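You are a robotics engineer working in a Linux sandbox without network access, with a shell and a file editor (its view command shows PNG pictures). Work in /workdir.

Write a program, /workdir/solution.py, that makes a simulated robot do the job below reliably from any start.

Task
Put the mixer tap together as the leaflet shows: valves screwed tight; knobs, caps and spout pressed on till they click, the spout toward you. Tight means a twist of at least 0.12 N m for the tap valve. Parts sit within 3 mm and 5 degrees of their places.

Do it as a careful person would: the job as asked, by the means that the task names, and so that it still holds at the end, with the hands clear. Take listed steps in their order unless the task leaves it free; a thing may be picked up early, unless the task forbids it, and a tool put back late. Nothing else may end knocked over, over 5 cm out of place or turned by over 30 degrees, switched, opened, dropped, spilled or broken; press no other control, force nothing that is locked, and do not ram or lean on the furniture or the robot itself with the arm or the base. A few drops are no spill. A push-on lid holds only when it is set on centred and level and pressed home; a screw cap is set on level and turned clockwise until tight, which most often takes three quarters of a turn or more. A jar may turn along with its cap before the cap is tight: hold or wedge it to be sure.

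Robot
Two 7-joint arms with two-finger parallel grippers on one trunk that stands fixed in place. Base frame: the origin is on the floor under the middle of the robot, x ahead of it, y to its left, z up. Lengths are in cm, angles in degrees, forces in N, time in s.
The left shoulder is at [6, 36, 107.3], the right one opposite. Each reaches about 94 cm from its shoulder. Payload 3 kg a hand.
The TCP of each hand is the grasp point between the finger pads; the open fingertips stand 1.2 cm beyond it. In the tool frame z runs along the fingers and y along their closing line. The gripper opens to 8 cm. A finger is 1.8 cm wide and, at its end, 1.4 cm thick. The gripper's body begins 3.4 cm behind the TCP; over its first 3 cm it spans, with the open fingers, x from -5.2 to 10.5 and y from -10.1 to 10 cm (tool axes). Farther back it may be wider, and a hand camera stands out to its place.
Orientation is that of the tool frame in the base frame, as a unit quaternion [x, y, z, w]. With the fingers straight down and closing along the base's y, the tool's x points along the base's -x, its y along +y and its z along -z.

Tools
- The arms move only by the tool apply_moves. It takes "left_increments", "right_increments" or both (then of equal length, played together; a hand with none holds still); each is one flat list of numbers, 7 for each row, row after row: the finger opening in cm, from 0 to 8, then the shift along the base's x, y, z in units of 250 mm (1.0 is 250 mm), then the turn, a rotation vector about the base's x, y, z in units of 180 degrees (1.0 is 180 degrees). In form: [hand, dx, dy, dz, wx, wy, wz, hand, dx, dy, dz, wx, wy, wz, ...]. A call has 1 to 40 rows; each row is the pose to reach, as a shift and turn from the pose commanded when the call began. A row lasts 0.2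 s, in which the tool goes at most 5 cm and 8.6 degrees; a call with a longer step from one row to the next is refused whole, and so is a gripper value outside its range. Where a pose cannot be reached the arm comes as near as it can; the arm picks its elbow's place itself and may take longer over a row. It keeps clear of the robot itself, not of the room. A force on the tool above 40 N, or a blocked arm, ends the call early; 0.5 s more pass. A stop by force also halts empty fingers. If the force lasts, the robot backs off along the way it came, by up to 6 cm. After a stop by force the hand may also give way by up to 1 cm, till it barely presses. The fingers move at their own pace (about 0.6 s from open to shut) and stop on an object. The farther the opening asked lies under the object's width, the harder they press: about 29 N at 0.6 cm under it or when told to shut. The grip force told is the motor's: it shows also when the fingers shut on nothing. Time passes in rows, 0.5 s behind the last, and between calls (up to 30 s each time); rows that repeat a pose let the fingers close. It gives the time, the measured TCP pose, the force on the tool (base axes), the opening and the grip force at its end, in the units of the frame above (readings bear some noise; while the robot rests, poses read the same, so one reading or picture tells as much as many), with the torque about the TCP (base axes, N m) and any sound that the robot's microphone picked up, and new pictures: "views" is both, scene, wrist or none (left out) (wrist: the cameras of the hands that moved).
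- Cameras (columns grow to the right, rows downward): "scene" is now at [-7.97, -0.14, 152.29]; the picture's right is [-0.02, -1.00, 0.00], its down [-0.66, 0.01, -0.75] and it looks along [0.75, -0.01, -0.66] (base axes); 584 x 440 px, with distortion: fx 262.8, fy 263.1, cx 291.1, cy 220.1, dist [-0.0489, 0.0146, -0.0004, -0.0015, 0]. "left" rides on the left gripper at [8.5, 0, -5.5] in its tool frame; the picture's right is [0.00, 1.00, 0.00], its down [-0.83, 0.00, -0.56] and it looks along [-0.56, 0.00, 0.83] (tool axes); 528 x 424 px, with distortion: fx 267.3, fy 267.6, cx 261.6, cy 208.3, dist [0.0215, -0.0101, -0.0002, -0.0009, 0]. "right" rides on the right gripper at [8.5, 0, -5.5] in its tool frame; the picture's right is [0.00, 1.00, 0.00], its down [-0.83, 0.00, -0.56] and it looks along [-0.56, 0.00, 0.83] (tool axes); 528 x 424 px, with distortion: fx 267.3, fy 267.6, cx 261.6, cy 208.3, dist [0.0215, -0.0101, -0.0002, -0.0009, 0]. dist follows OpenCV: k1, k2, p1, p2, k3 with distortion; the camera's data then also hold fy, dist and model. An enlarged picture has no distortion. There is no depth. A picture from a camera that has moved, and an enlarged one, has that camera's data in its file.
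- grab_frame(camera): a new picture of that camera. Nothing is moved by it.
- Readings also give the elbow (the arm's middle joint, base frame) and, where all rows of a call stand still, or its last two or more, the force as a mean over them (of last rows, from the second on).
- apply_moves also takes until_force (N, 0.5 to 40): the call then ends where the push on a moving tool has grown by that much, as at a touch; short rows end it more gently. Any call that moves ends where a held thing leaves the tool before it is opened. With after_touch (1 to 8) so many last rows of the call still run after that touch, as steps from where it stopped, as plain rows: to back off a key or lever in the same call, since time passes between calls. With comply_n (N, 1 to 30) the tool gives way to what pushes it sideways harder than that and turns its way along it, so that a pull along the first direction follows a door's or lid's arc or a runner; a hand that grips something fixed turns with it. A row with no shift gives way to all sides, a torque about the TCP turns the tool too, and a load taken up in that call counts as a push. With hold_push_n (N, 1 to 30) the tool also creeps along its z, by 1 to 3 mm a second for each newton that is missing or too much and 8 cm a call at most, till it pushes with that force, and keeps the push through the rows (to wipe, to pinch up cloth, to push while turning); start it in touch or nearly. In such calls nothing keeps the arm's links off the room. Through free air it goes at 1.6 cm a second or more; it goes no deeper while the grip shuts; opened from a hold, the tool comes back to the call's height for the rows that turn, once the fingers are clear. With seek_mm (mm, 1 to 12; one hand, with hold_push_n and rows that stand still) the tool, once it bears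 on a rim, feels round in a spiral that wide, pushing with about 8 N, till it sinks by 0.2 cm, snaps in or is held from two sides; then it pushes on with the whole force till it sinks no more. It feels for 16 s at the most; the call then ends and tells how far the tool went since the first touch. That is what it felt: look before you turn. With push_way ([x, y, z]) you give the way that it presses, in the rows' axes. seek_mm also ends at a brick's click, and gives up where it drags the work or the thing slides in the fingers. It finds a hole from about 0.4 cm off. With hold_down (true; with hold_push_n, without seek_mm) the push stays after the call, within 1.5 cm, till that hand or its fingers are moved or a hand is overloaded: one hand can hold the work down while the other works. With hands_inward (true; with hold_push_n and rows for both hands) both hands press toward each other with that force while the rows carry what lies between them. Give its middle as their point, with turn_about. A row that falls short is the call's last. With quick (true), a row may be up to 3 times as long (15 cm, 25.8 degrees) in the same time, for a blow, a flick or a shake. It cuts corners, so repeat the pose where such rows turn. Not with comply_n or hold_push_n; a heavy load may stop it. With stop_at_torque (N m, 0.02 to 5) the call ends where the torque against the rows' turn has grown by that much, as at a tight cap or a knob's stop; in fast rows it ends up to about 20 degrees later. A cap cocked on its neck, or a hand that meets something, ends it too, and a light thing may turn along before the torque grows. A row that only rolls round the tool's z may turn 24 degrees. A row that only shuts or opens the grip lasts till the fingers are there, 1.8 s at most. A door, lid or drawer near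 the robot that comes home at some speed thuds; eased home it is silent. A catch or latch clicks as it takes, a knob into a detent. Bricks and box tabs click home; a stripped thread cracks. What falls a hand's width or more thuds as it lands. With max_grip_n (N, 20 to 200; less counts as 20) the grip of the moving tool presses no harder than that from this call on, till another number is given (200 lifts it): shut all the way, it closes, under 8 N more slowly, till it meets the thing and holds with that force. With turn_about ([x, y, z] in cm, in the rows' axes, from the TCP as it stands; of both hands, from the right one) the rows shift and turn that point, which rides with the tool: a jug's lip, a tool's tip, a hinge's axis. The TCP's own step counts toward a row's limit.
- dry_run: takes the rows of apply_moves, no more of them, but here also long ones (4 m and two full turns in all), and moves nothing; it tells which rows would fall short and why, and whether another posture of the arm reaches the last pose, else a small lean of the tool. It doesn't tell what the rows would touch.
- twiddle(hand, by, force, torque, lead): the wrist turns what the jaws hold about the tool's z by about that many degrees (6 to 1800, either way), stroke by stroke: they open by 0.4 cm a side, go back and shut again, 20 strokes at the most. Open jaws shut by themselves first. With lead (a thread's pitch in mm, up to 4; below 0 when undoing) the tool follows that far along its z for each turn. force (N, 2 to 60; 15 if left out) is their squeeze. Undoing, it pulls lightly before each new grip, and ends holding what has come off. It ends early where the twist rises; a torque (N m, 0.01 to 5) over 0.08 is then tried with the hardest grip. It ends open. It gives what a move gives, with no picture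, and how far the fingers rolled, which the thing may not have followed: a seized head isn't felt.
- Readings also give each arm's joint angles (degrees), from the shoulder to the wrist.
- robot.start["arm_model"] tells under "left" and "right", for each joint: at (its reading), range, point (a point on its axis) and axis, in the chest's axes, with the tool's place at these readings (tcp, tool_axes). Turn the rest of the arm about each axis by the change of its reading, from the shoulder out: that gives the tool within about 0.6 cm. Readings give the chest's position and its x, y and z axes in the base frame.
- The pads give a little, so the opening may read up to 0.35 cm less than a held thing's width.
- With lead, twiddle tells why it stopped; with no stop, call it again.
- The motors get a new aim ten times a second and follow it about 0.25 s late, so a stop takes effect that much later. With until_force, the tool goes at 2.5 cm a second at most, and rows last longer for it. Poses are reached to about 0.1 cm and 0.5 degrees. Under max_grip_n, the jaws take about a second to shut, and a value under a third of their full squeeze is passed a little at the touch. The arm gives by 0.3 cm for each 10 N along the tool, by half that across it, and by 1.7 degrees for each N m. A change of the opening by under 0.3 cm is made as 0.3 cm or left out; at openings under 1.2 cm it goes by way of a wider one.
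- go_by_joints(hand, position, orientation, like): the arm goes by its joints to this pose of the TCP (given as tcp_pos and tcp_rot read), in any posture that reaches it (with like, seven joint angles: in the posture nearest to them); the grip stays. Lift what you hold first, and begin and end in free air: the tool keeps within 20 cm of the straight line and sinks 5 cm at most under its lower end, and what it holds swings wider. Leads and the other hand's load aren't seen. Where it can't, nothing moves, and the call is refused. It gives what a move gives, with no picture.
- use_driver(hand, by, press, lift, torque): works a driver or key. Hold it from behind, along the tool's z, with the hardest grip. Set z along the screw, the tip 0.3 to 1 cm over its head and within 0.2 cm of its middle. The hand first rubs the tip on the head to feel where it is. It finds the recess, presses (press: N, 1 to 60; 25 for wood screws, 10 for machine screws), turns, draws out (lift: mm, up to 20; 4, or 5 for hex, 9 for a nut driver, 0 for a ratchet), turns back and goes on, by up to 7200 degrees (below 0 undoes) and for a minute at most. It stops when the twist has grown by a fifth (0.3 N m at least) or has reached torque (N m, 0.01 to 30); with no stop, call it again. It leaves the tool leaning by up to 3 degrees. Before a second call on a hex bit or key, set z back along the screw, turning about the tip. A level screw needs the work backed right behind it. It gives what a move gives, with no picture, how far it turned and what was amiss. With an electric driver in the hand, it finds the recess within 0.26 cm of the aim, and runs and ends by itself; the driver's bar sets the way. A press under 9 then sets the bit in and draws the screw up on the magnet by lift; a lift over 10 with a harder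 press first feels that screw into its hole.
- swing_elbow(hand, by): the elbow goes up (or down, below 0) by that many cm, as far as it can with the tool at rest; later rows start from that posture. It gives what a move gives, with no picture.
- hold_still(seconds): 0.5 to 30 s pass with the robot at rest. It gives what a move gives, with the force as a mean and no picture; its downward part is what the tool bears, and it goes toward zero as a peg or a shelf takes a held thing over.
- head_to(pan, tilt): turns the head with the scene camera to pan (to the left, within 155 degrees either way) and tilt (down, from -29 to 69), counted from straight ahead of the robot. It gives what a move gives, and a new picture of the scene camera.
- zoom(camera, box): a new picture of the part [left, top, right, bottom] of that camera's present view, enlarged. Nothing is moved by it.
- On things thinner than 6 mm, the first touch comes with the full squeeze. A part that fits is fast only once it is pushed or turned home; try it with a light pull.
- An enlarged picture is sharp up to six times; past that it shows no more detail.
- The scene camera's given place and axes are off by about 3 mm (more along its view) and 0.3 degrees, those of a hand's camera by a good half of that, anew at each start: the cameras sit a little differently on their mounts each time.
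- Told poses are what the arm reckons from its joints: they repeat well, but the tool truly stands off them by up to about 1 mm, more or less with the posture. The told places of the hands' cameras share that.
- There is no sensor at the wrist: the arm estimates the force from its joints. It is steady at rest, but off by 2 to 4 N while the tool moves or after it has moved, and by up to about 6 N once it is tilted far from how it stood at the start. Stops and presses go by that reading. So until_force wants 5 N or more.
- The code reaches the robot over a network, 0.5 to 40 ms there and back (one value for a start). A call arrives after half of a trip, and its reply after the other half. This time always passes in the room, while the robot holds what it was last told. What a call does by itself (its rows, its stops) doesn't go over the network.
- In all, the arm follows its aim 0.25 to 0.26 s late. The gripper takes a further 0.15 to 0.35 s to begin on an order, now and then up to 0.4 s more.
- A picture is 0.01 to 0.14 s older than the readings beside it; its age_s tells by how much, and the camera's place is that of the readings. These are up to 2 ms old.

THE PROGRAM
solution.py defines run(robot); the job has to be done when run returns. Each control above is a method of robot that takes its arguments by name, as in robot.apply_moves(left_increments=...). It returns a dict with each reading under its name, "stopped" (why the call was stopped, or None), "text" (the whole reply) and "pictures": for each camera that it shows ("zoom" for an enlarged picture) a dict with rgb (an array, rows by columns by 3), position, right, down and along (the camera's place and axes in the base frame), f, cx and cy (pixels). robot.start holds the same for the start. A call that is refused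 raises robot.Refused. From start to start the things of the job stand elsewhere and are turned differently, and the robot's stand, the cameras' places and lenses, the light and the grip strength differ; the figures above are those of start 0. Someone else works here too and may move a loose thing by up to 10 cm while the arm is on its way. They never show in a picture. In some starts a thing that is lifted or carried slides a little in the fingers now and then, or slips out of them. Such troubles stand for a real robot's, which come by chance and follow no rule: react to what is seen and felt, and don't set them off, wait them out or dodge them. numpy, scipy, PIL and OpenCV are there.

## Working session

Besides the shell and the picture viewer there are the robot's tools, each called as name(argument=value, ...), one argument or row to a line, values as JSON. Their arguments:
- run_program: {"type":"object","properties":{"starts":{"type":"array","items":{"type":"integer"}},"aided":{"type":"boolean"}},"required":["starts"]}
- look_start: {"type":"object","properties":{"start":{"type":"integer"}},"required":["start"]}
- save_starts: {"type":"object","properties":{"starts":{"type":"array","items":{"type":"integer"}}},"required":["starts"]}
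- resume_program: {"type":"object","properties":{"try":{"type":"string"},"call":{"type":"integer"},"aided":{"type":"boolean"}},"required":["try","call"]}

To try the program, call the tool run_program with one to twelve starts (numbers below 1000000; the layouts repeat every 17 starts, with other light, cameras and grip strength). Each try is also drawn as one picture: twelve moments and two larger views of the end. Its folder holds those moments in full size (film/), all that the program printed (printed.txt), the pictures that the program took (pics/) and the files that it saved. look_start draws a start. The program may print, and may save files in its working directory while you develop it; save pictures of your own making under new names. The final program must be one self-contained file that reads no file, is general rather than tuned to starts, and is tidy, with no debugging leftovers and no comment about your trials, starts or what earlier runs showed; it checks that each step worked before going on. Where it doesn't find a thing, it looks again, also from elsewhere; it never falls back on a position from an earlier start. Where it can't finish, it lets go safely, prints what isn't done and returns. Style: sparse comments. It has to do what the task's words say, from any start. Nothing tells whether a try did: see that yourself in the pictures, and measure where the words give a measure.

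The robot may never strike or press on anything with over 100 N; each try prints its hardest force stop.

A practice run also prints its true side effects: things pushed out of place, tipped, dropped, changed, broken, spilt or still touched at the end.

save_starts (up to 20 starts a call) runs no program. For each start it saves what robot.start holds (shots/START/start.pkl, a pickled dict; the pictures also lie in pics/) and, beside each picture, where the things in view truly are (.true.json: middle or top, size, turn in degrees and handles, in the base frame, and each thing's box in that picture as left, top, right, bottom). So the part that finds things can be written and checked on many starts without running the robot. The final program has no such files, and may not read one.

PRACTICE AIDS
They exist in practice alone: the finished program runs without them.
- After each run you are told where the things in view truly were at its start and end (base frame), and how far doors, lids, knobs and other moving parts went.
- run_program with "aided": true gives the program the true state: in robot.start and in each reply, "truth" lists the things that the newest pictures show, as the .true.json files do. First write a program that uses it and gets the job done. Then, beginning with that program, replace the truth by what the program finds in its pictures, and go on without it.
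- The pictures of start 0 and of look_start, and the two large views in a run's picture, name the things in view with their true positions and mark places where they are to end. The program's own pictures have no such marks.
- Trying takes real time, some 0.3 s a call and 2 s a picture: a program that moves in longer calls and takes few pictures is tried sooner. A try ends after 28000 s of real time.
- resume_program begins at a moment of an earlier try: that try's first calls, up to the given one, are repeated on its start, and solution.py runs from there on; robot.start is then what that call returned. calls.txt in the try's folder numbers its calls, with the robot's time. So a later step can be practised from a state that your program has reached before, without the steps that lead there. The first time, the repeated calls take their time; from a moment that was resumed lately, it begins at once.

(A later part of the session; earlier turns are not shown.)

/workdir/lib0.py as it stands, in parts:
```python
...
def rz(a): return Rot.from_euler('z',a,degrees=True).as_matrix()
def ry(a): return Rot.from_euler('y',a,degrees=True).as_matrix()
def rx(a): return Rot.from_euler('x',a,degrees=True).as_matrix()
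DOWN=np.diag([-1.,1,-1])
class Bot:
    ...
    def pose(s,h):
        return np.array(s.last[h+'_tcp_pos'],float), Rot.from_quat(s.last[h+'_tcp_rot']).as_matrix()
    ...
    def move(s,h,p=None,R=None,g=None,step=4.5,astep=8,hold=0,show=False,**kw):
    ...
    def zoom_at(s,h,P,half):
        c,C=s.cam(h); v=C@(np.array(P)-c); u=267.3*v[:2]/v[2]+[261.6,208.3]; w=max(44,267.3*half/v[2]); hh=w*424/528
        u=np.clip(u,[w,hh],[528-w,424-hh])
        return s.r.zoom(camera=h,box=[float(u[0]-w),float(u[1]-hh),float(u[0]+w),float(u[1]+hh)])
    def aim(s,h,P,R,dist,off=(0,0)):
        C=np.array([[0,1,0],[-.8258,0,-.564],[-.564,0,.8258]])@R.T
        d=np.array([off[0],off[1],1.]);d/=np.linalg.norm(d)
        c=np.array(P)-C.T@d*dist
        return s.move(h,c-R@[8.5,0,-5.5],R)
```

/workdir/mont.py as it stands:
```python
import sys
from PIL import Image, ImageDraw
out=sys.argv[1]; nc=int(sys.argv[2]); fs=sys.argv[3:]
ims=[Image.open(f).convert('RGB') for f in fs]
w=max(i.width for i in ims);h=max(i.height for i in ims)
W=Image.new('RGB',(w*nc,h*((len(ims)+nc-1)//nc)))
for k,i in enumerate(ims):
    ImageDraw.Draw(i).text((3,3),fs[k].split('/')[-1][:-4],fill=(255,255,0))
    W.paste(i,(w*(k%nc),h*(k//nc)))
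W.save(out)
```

run_program(
  starts=[0],
  aided=true,
)

```text
start 0: the program ran to its end; ended at 49 s after 52 calls; force stops 0; side effects: none; picture: runs/005_start0/film.png
truly, at the start (base frame, cm): valve seal middle [70.4, -23.0, 76.4], turned 173.0 degrees; valve seal middle [75.4, -23.7, 76.4], turned 173.0 degrees; spout ring middle [80.3, -24.3, 76.4], turned 173.0 degrees; spout collar middle [64.7, 3.5, 74.6], turned 126.0 degrees; flow insert middle [58.4, -8.1, 74.8], turned 17.0 degrees; washer jumper middle [63.8, 12.3, 75.4], turned 37.0 degrees; valve shroud middle [85.7, 23.3, 76.1], turned 55.0 degrees; washer jumper middle [81.6, -10.1, 75.4], turned 25.0 degrees; valve shroud middle [86.2, 4.7, 76.1], turned 147.0 degrees; tap valve middle [64.1, -5.1, 75.1], turned 39.0 degrees; tap knob middle [72.8, 27.3, 75.5], turned 81.0 degrees; red index cap middle [90.0, 29.7, 74.8], turned 1.0 degrees; tap valve middle [69.9, -4.3, 75.1], turned -83.0 degrees; tap knob middle [64.4, 23.3, 75.5], turned -144.0 degrees; blue index cap middle [69.7, -11.2, 74.8], turned -70.0 degrees; swan-neck spout middle [89.6, -25.5, 83.1], turned 83.0 degrees
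truly, at the end (base frame, cm): valve seal middle [70.4, -23.0, 76.4], turned 173.0 degrees; valve seal middle [75.4, -23.7, 76.4], turned 173.0 degrees; spout ring middle [80.3, -24.3, 76.4], turned 173.0 degrees; spout collar middle [64.7, 3.5, 74.6], turned 126.0 degrees; flow insert middle [58.4, -8.1, 74.8], turned 17.0 degrees; washer jumper middle [63.8, 12.3, 75.4], turned 37.0 degrees; valve shroud middle [85.7, 23.3, 76.1], turned 55.0 degrees; washer jumper middle [81.6, -10.1, 75.4], turned 25.0 degrees; valve shroud middle [86.2, 4.7, 76.1], turned 147.0 degrees; tap valve middle [64.1, -5.1, 75.1], turned 39.0 degrees; tap knob middle [72.8, 27.3, 75.5], turned 81.0 degrees; red index cap middle [90.0, 29.7, 74.8], turned 1.0 degrees; tap valve middle [69.9, -4.3, 75.1], turned -83.0 degrees; tap knob middle [64.4, 23.3, 75.5], turned -144.0 degrees; blue index cap middle [69.7, -11.2, 74.8], turned -70.0 degrees; swan-neck spout middle [89.6, -25.5, 83.1], turned 83.0 degrees
```

```bash
cd /workdir/runs/005_start0; ls; cd pics; F=($(ls *zoom.png)); echo ${F[@]}; python3 /workdir/mont.py /workdir/tmp/a.png 3 ${F[@]:0:9};  python3 /workdir/mont.py /workdir/tmp/b.png 4 ${F[@]:9:16}
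```

```text
calls.txt
close.pkl
film
film.png
pics
printed.txt
solution.py
003_zoom.png 007_zoom.png 009_zoom.png 011_zoom.png 014_zoom.png 016_zoom.png 018_zoom.png 020_zoom.png 023_zoom.png 025_zoom.png 027_zoom.png 030_zoom.png 032_zoom.png 034_zoom.png 037_zoom.png 039_zoom.png 041_zoom.png 044_zoom.png 046_zoom.png 049_zoom.png 051_zoom.png 053_zoom.png 056_zoom.png 058_zoom.png 060_zoom.png
```

View /workdir/tmp/a.png

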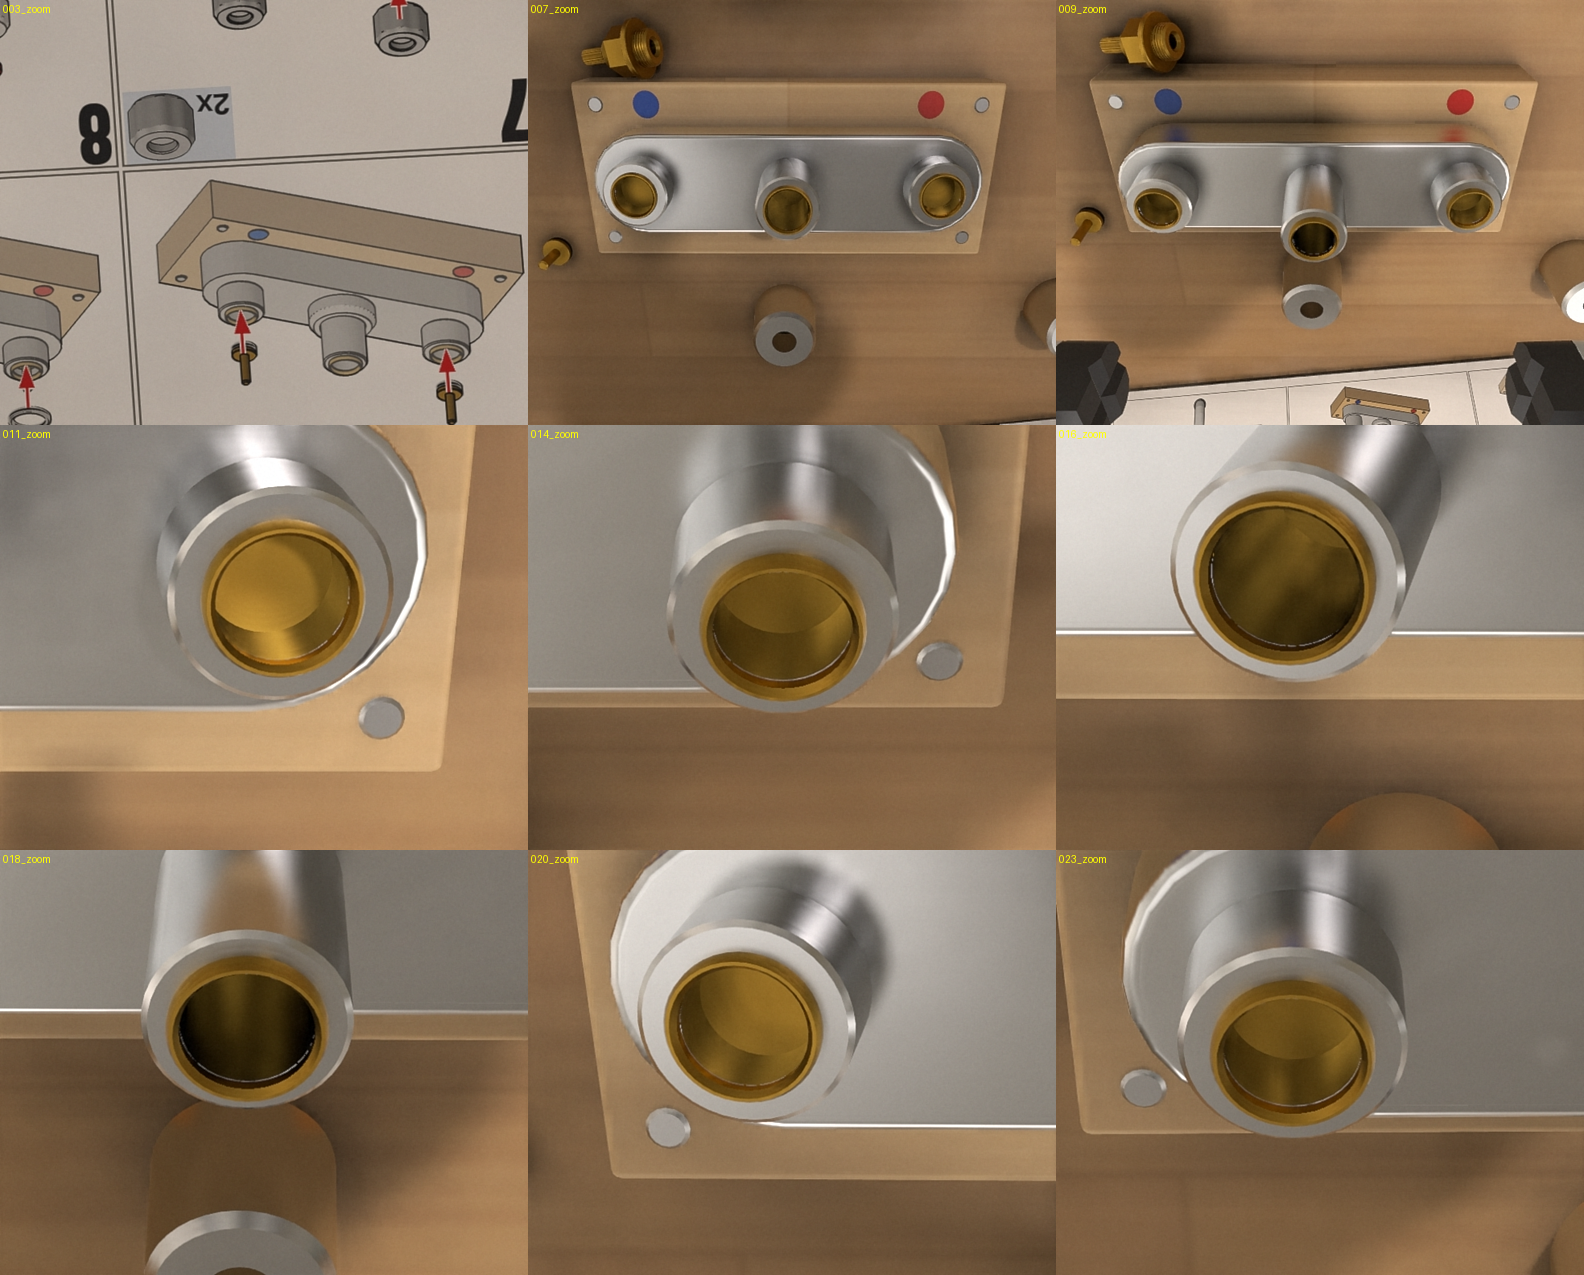

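View /workdir/tmp/b.png

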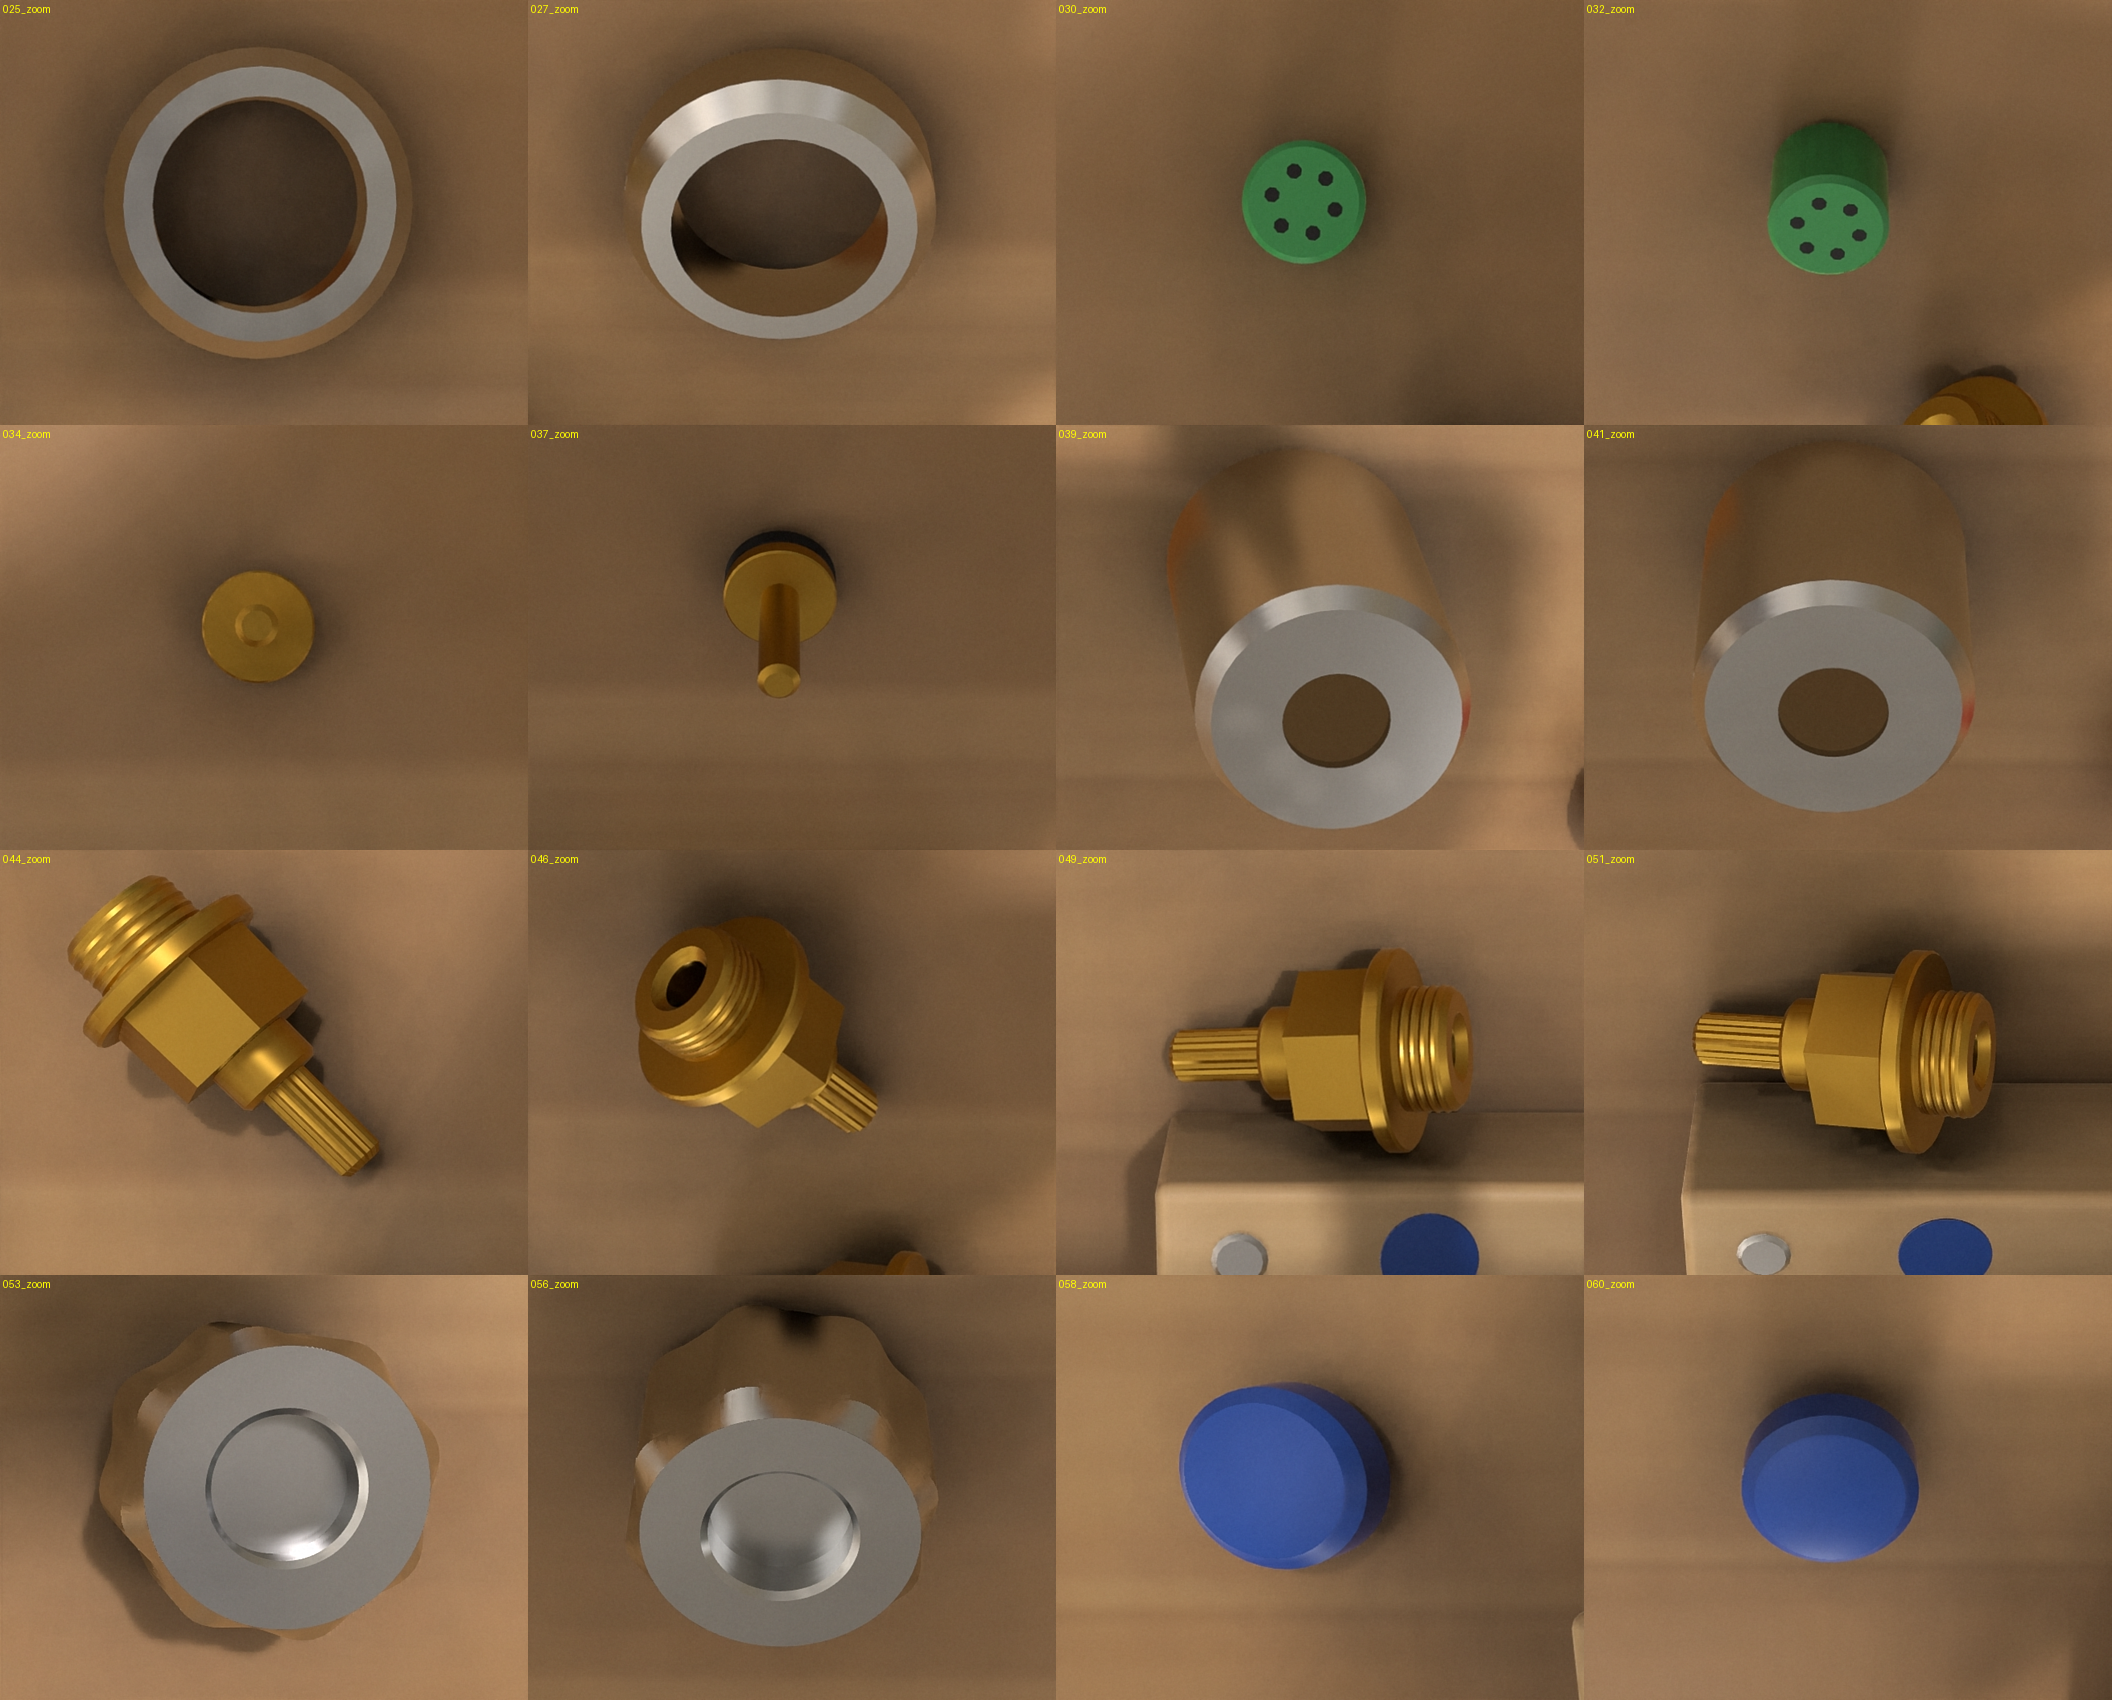

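```bash
cd /workdir; cat > solution.py <<'E'
import sys; sys.path.insert(0,'/workdir')
from lib0 import *
def run(robot):
    b=Bot(robot)
    out=[]
    def shot(h,P,half):
        r=b.zoom_at(h,P,half); out.append((h,b.pose(h),r['pictures']['zoom']))
    b.move('left',[55,40,112])
    for P,half,R,d in (([75.4,-23.7,76.4],9,DOWN,25),([70.4,-23,76.4],3,DOWN,22),([80.3,-24.3,76.4],3,DOWN,27),([85.5,-25,78],4,DOWN,30),
        ([88,-25,84],11,rz(50)@ry(-25)@DOWN,32),([85.5,-25,78],4,rz(50)@ry(-25)@DOWN,30)):
        b.aim('right',P,R,d); shot('right',P,half)
    b.move('right',[60,-25,105],DOWN)
    # low views of the tap
    b.move('left',[60,10,105],DOWN)
    for P,half,R,d in (([78,5,79],14,ry(-5)@DOWN,24),([78,13,80],4,ry(-15)@DOWN,26),([78,5,81],4,ry(-15)@DOWN,26),([78,-3,80],4,ry(-15)@DOWN,26)):
        b.aim('left',P,R,d); shot('left',P,half)
    b.move('left',[60,15,108],DOWN)
    # right hand seen by the left camera and the scene camera
    b.move('right',[62,-12,108],DOWN)
    b.move('left',[60,14,112],rz(-90)@ry(-55)@DOWN,views='both',show=True)
    out.append(('left',b.pose('right'),b.last['pictures']['left']))
    shot('left',[62,-12,114],14)
    out[-1]=('left',b.pose('right'),out[-1][2])
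    shot('left',[62,-12,109],5)
    out[-1]=('left',b.pose('right'),out[-1][2])
    b.move('right',[62,-14,108],rz(90)@DOWN,g=3)
    shot('left',[62,-14,114],14)
    out[-1]=('left',b.pose('right'),out[-1][2])
    shot('left',[62,-14,109],5)
    out[-1]=('left',b.pose('right'),out[-1][2])
    pickle.dump(out,open('close.pkl','wb'))
E
```

```text
(no output)
```

run_program(
  starts=[0],
  aided=true,
)

```text
start 0: the program ran to its end; ended at 29 s after 31 calls; force stops 0; side effects: none; picture: runs/006_start0/film.png
truly, at the start (base frame, cm): valve seal middle [70.4, -23.0, 76.4], turned 173.0 degrees; valve seal middle [75.4, -23.7, 76.4], turned 173.0 degrees; spout ring middle [80.3, -24.3, 76.4], turned 173.0 degrees; spout collar middle [64.7, 3.5, 74.6], turned 126.0 degrees; flow insert middle [58.4, -8.1, 74.8], turned 17.0 degrees; washer jumper middle [63.8, 12.3, 75.4], turned 37.0 degrees; valve shroud middle [85.7, 23.3, 76.1], turned 55.0 degrees; washer jumper middle [81.6, -10.1, 75.4], turned 25.0 degrees; valve shroud middle [86.2, 4.7, 76.1], turned 147.0 degrees; tap valve middle [64.1, -5.1, 75.1], turned 39.0 degrees; tap knob middle [72.8, 27.3, 75.5], turned 81.0 degrees; red index cap middle [90.0, 29.7, 74.8], turned 1.0 degrees; tap valve middle [69.9, -4.3, 75.1], turned -83.0 degrees; tap knob middle [64.4, 23.3, 75.5], turned -144.0 degrees; blue index cap middle [69.7, -11.2, 74.8], turned -70.0 degrees; swan-neck spout middle [89.6, -25.5, 83.1], turned 83.0 degrees
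truly, at the end (base frame, cm): valve seal middle [70.4, -23.0, 76.4], turned 173.0 degrees; valve seal middle [75.4, -23.7, 76.4], turned 173.0 degrees; spout ring middle [80.3, -24.3, 76.4], turned 173.0 degrees; spout collar middle [64.7, 3.5, 74.6], turned 126.0 degrees; flow insert middle [58.4, -8.1, 74.8], turned 17.0 degrees; washer jumper middle [63.8, 12.3, 75.4], turned 37.0 degrees; valve shroud middle [85.7, 23.3, 76.1], turned 55.0 degrees; washer jumper middle [81.6, -10.1, 75.4], turned 25.0 degrees; valve shroud middle [86.2, 4.7, 76.1], turned 147.0 degrees; tap valve middle [64.1, -5.1, 75.1], turned 39.0 degrees; tap knob middle [72.8, 27.3, 75.5], turned 81.0 degrees; red index cap middle [90.0, 29.7, 74.8], turned 1.0 degrees; tap valve middle [69.9, -4.3, 75.1], turned -83.0 degrees; tap knob middle [64.4, 23.3, 75.5], turned -144.0 degrees; blue index cap middle [69.7, -11.2, 74.8], turned -70.0 degrees; swan-neck spout middle [89.6, -25.5, 83.1], turned 83.0 degrees
time_s: 25.1
left_tcp_pos: [60.01, 14.03, 112.09]
left_tcp_rot: [0.627, 0.626, -0.326, 0.328]
left_wrist_force: [4.4, 0.3, -2.2]
left_torque: [-0.24, 0.38, -0.39]
left_opening: 8.01
left_grip_force: 0.1
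left_joint angles: [11.1, 1.3, -2.6, 118.9, 61.9, 66.8, -111.8]
left_elbow: [14.79, 34.6, 138.68]
right_tcp_pos: [61.99, -12.19, 108.04]
right_tcp_rot: [-0.001, 1.0, 0.002, 0.002]
right_wrist_force: [-1.3, -0.7, 0.8]
right_torque: [-0.03, -0.12, 0.08]
right_opening: 8.01
right_grip_force: 0.0
right_joint angles: [7.6, 10.3, 16.5, 104.5, -3.1, 65.4, 25.0]
right_elbow: [19.01, -31.9, 137.02]
left joints allow a turn about the tool's z of: [90.0, -230.0]
chest position: [-0.0, -0.01, 107.3]
chest axes: [[1.0, 0.0, -0.0001], [0.0, 1.0, 0.0], [0.0001, 0.0, 1.0]]
head pan, tilt: [-0.9, 41.0]
```

```bash
cd /workdir/runs/006_start0/pics; F=($(ls *zoom.png)); echo ${F[@]}; python3 /workdir/mont.py /workdir/tmp/a.png 4 ${F[@]} $(ls *left.png | tail -1) $(ls *scene.png | tail -1)
```

```text
003_zoom.png 005_zoom.png 008_zoom.png 010_zoom.png 012_zoom.png 014_zoom.png 019_zoom.png 021_zoom.png 024_zoom.png 026_zoom.png 030_zoom.png 031_zoom.png 033_zoom.png 034_zoom.png
```

View /workdir/tmp/a.png

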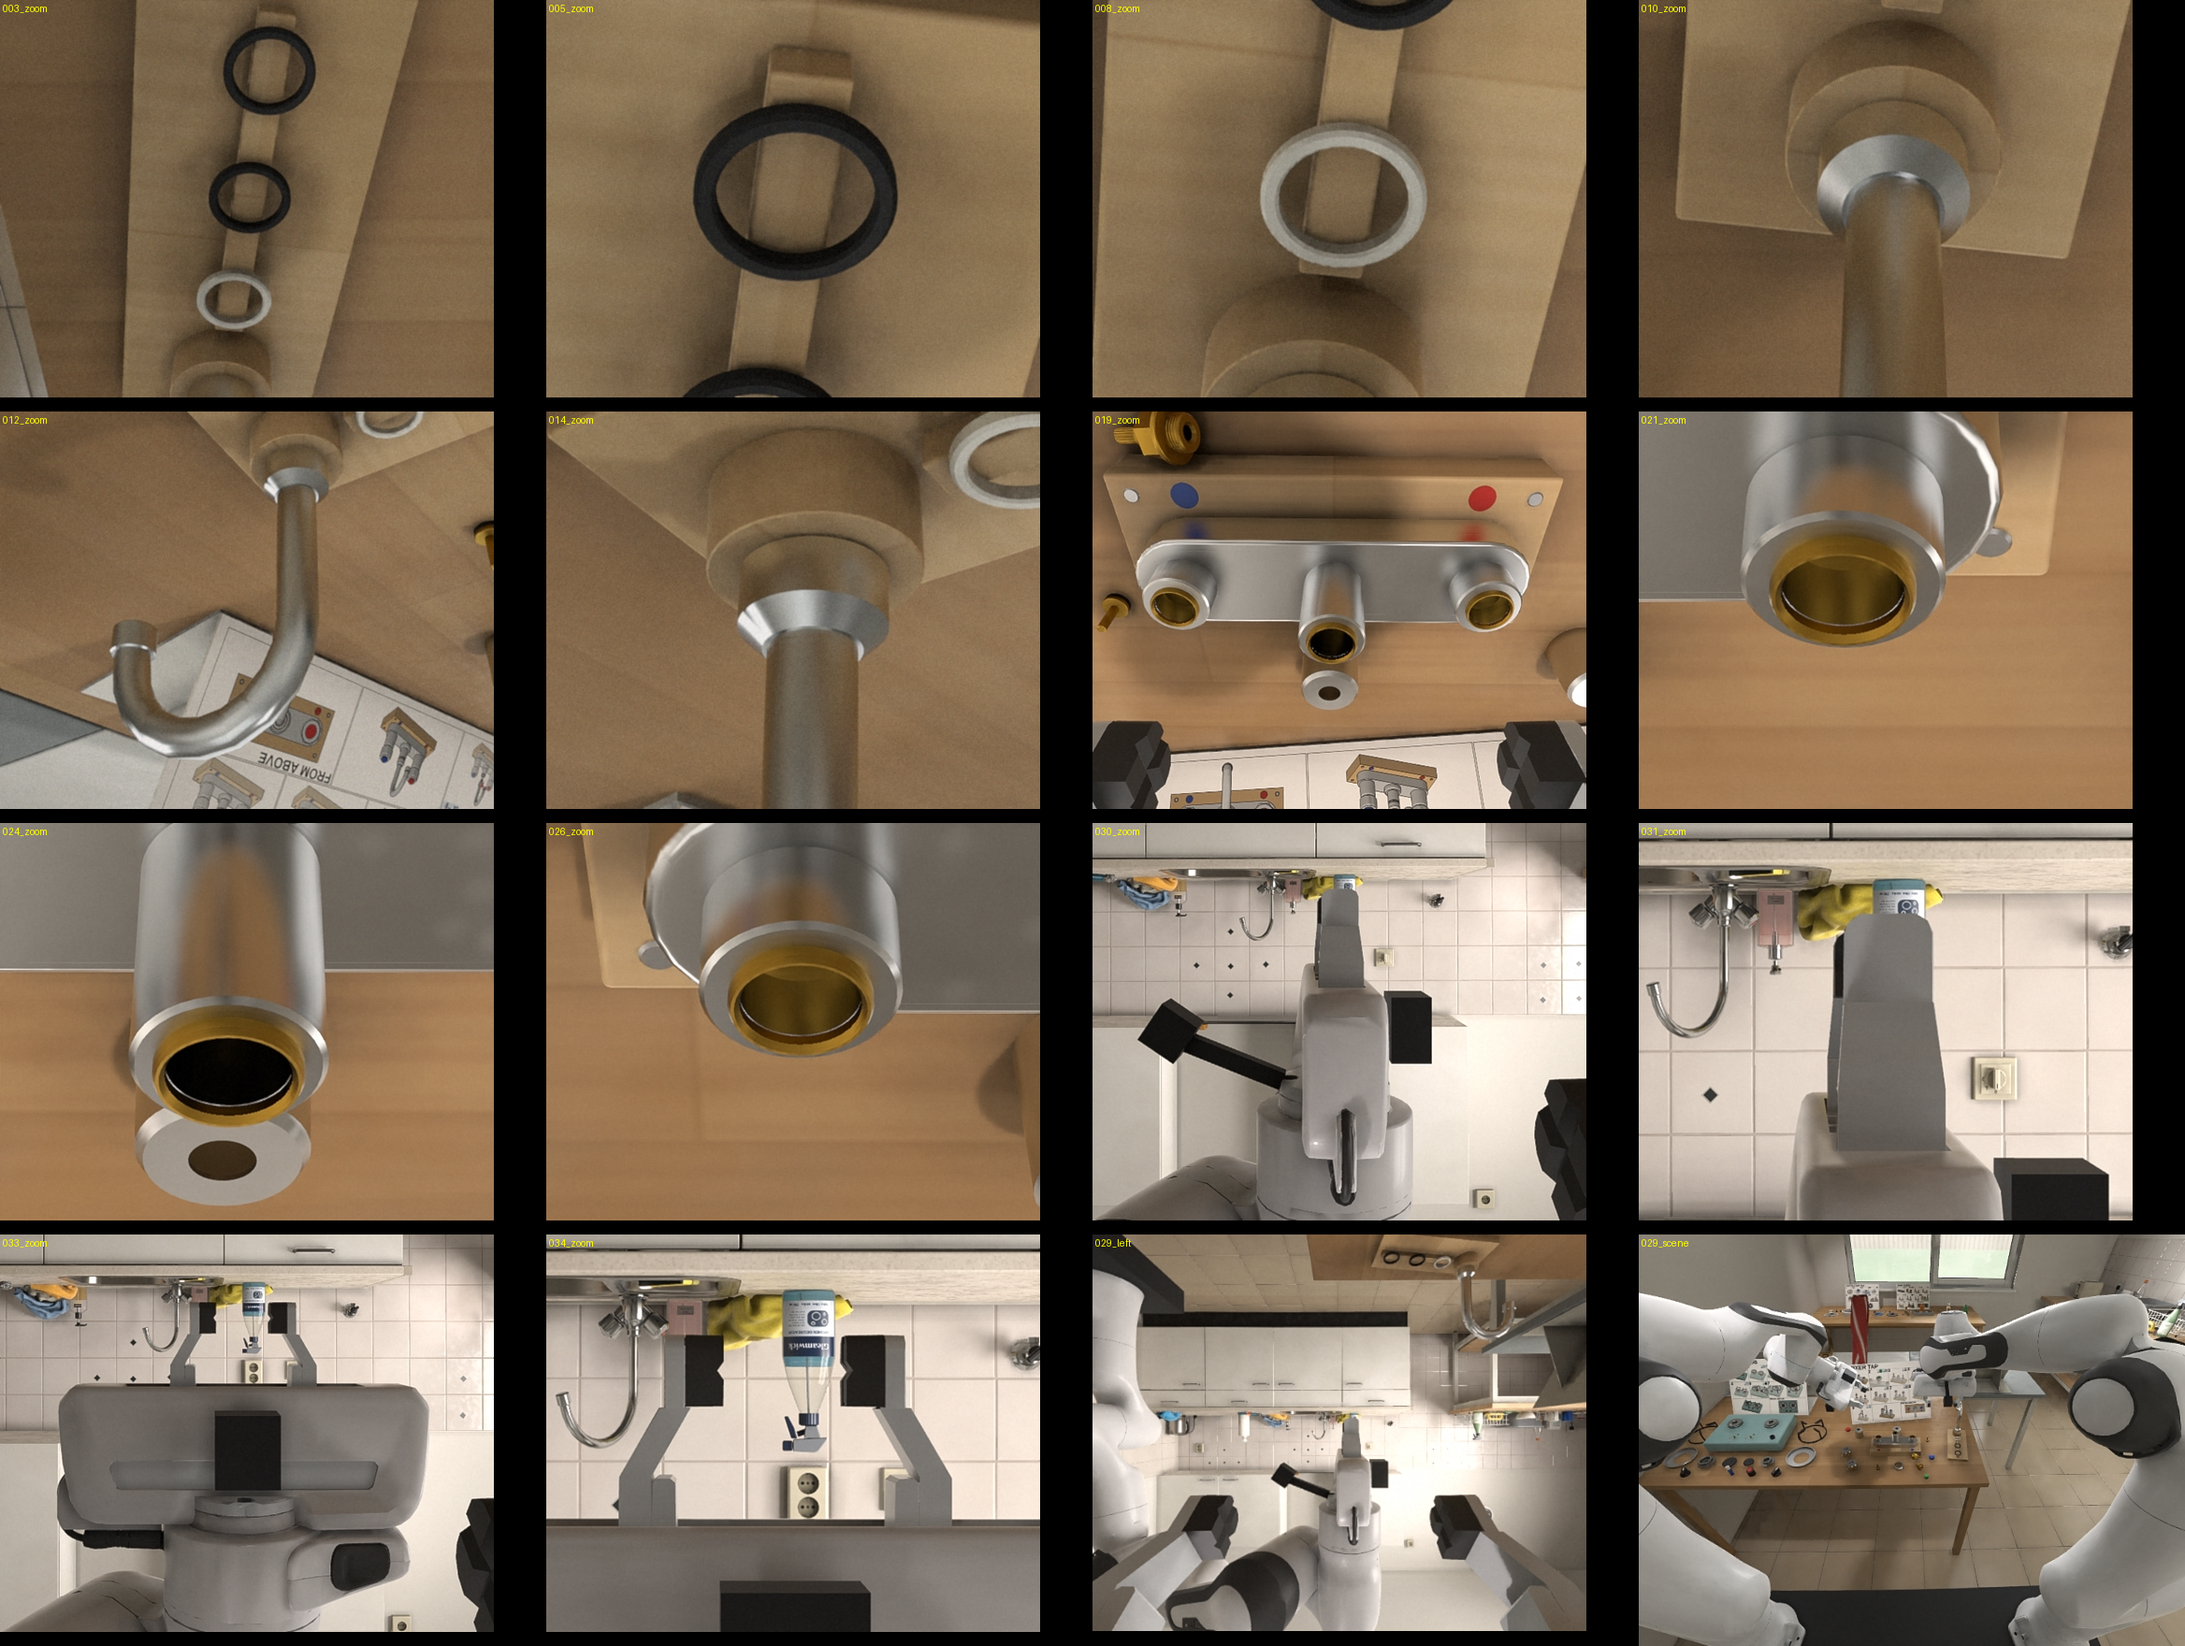

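```bash
cd /workdir; cat > solution.py <<'E'
import sys; sys.path.insert(0,'/workdir')
from lib0 import *
def run(robot):
    b=Bot(robot)
    out=[]
    def shot(h,P,half):
        r=b.zoom_at(h,P,half); o='right' if h=='left' else 'left'
        out.append((h,b.pose(h),b.pose(o),b.last[h+'_opening'],b.last[o+'_opening'],r['pictures']['zoom']))
    for g in (8,3,0):
        b.move('left',g=g,hold=6)
        p,R=b.pose('left')
        shot('left',p+R@[0,g/2+.4,0],2)
    b.move('left',g=8,hold=4)
    b.move('right',[62,-10,108],rz(45)@DOWN)
    b.move('left',[60,10,112],rz(-90)@ry(-55)@DOWN)
    p,R=b.pose('right')
    shot('left',p+R@[0,-4,0],2)
    shot('left',p+R@[0,4,0],2)
    b.move('right',[62,-10,108],rz(90)@DOWN,g=1)
    b.move('left',[62,10,112],rz(-90)@ry(-55)@DOWN)
    b.move('right',hold=5)
    p,R=b.pose('right')
    shot('left',p+R@[0,0,0],2)
    b.move('left',[60,20,112])
    b.move('right',[62,-15,105],rx(45)@DOWN,g=3)
    b.move('right',[62,-8,106],rx(90)@DOWN,g=2)
    b.move('left',[62,12,110],rz(-90)@ry(-55)@DOWN)
    p,R=b.pose('right')
    shot('left',p+R@[0,0,1],2)
    shot('left',p+R@[0,0,1],14)
    pickle.dump(out,open('close.pkl','wb'))
E
```

```text
(no output)
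```

run_program(
  starts=[0],
  aided=true,
)

```text
start 0: the program ran to its end; ended at 25 s after 21 calls; force stops 0; side effects: none; picture: runs/007_start0/film.png
truly, at the start (base frame, cm): valve seal middle [70.4, -23.0, 76.4], turned 173.0 degrees; valve seal middle [75.4, -23.7, 76.4], turned 173.0 degrees; spout ring middle [80.3, -24.3, 76.4], turned 173.0 degrees; spout collar middle [64.7, 3.5, 74.6], turned 126.0 degrees; flow insert middle [58.4, -8.1, 74.8], turned 17.0 degrees; washer jumper middle [63.8, 12.3, 75.4], turned 37.0 degrees; valve shroud middle [85.7, 23.3, 76.1], turned 55.0 degrees; washer jumper middle [81.6, -10.1, 75.4], turned 25.0 degrees; valve shroud middle [86.2, 4.7, 76.1], turned 147.0 degrees; tap valve middle [64.1, -5.1, 75.1], turned 39.0 degrees; tap knob middle [72.8, 27.3, 75.5], turned 81.0 degrees; red index cap middle [90.0, 29.7, 74.8], turned 1.0 degrees; tap valve middle [69.9, -4.3, 75.1], turned -83.0 degrees; tap knob middle [64.4, 23.3, 75.5], turned -144.0 degrees; blue index cap middle [69.7, -11.2, 74.8], turned -70.0 degrees; swan-neck spout middle [89.6, -25.5, 83.1], turned 83.0 degrees
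truly, at the end (base frame, cm): spout collar middle [64.7, 3.5, 74.6], turned 126.0 degrees; flow insert middle [58.4, -8.1, 74.8], turned 17.0 degrees; washer jumper middle [63.8, 12.3, 75.4], turned 37.0 degrees; valve shroud middle [85.7, 23.3, 76.1], turned 55.0 degrees; washer jumper middle [81.6, -10.1, 75.4], turned 25.0 degrees; valve shroud middle [86.2, 4.7, 76.1], turned 147.0 degrees; tap valve middle [64.1, -5.1, 75.1], turned 39.0 degrees; tap knob middle [72.8, 27.3, 75.5], turned 81.0 degrees; red index cap middle [90.0, 29.7, 74.8], turned 1.0 degrees; tap valve middle [69.9, -4.3, 75.1], turned -83.0 degrees; tap knob middle [64.4, 23.3, 75.5], turned -144.0 degrees; blue index cap middle [69.7, -11.2, 74.8], turned -70.0 degrees; swan-neck spout middle [89.6, -25.5, 83.1], turned 83.0 degrees; parts board middle [78.2, -24.0, 75.7], turned -97.0 degrees
```

```bash
cd /workdir/runs/007_start0/pics; F=($(ls *zoom.png)); echo ${F[@]}; python3 /workdir/mont.py /workdir/tmp/a.png 4 ${F[@]}
```

```text
002_zoom.png 004_zoom.png 007_zoom.png 012_zoom.png 013_zoom.png 017_zoom.png 024_zoom.png 025_zoom.png
```

View /workdir/tmp/a.png

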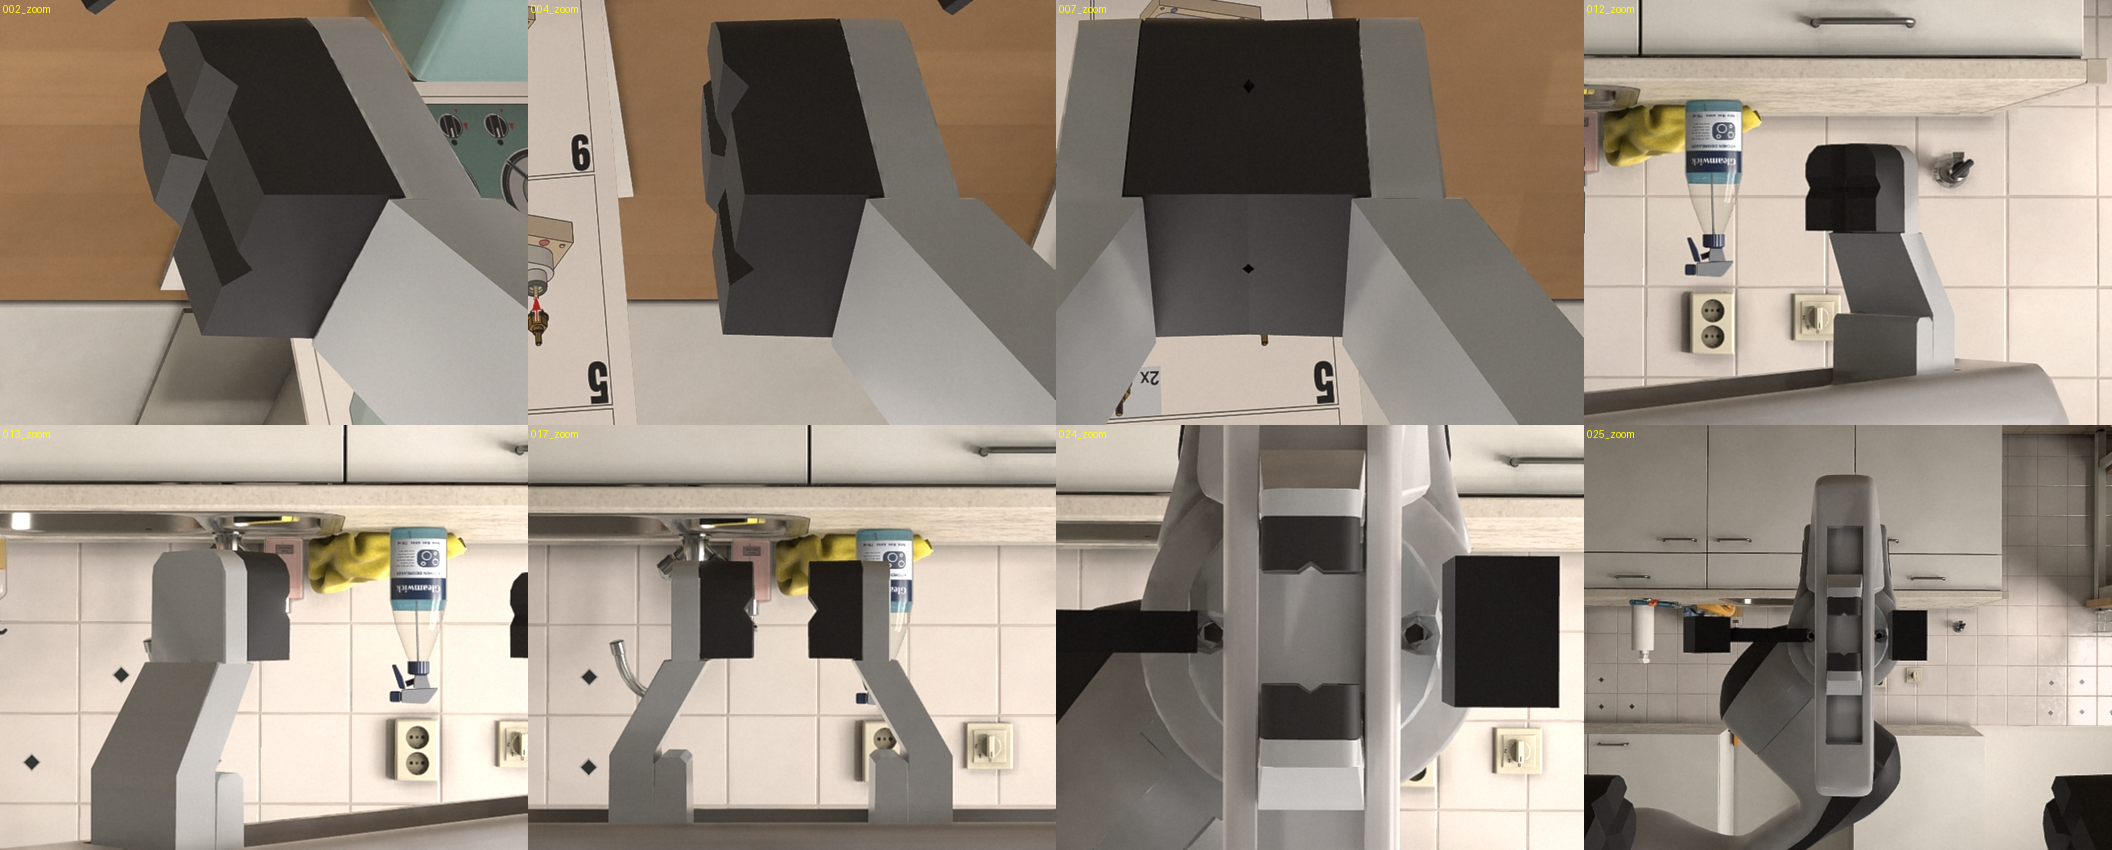

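```bash
cd /workdir; python3 -c "
import json,glob
for s in range(17):
    seen={}
    for c in ('scene','left','right'):
        for x in json.load(open(f'shots/{s}/pics/000_{c}.true.json'))['things']:
            if x['name'] not in 'valve seal,spout ring,spout collar,flow insert,washer jumper,valve shroud,tap valve,tap knob,red index cap,blue index cap,swan-neck spout'.split(','):
                seen[(x['name'],tuple(x['centre']))]=x
    print(s,[(v['name'],v['centre'],v['size'],v['yaw'],v.get('tilt')) for v in seen.values()])
"
```

```text
0 []
1 []
2 []
3 []
4 []
5 []
6 []
7 []
8 []
9 []
10 []
11 []
12 []
13 []
14 []
15 []
16 []
```

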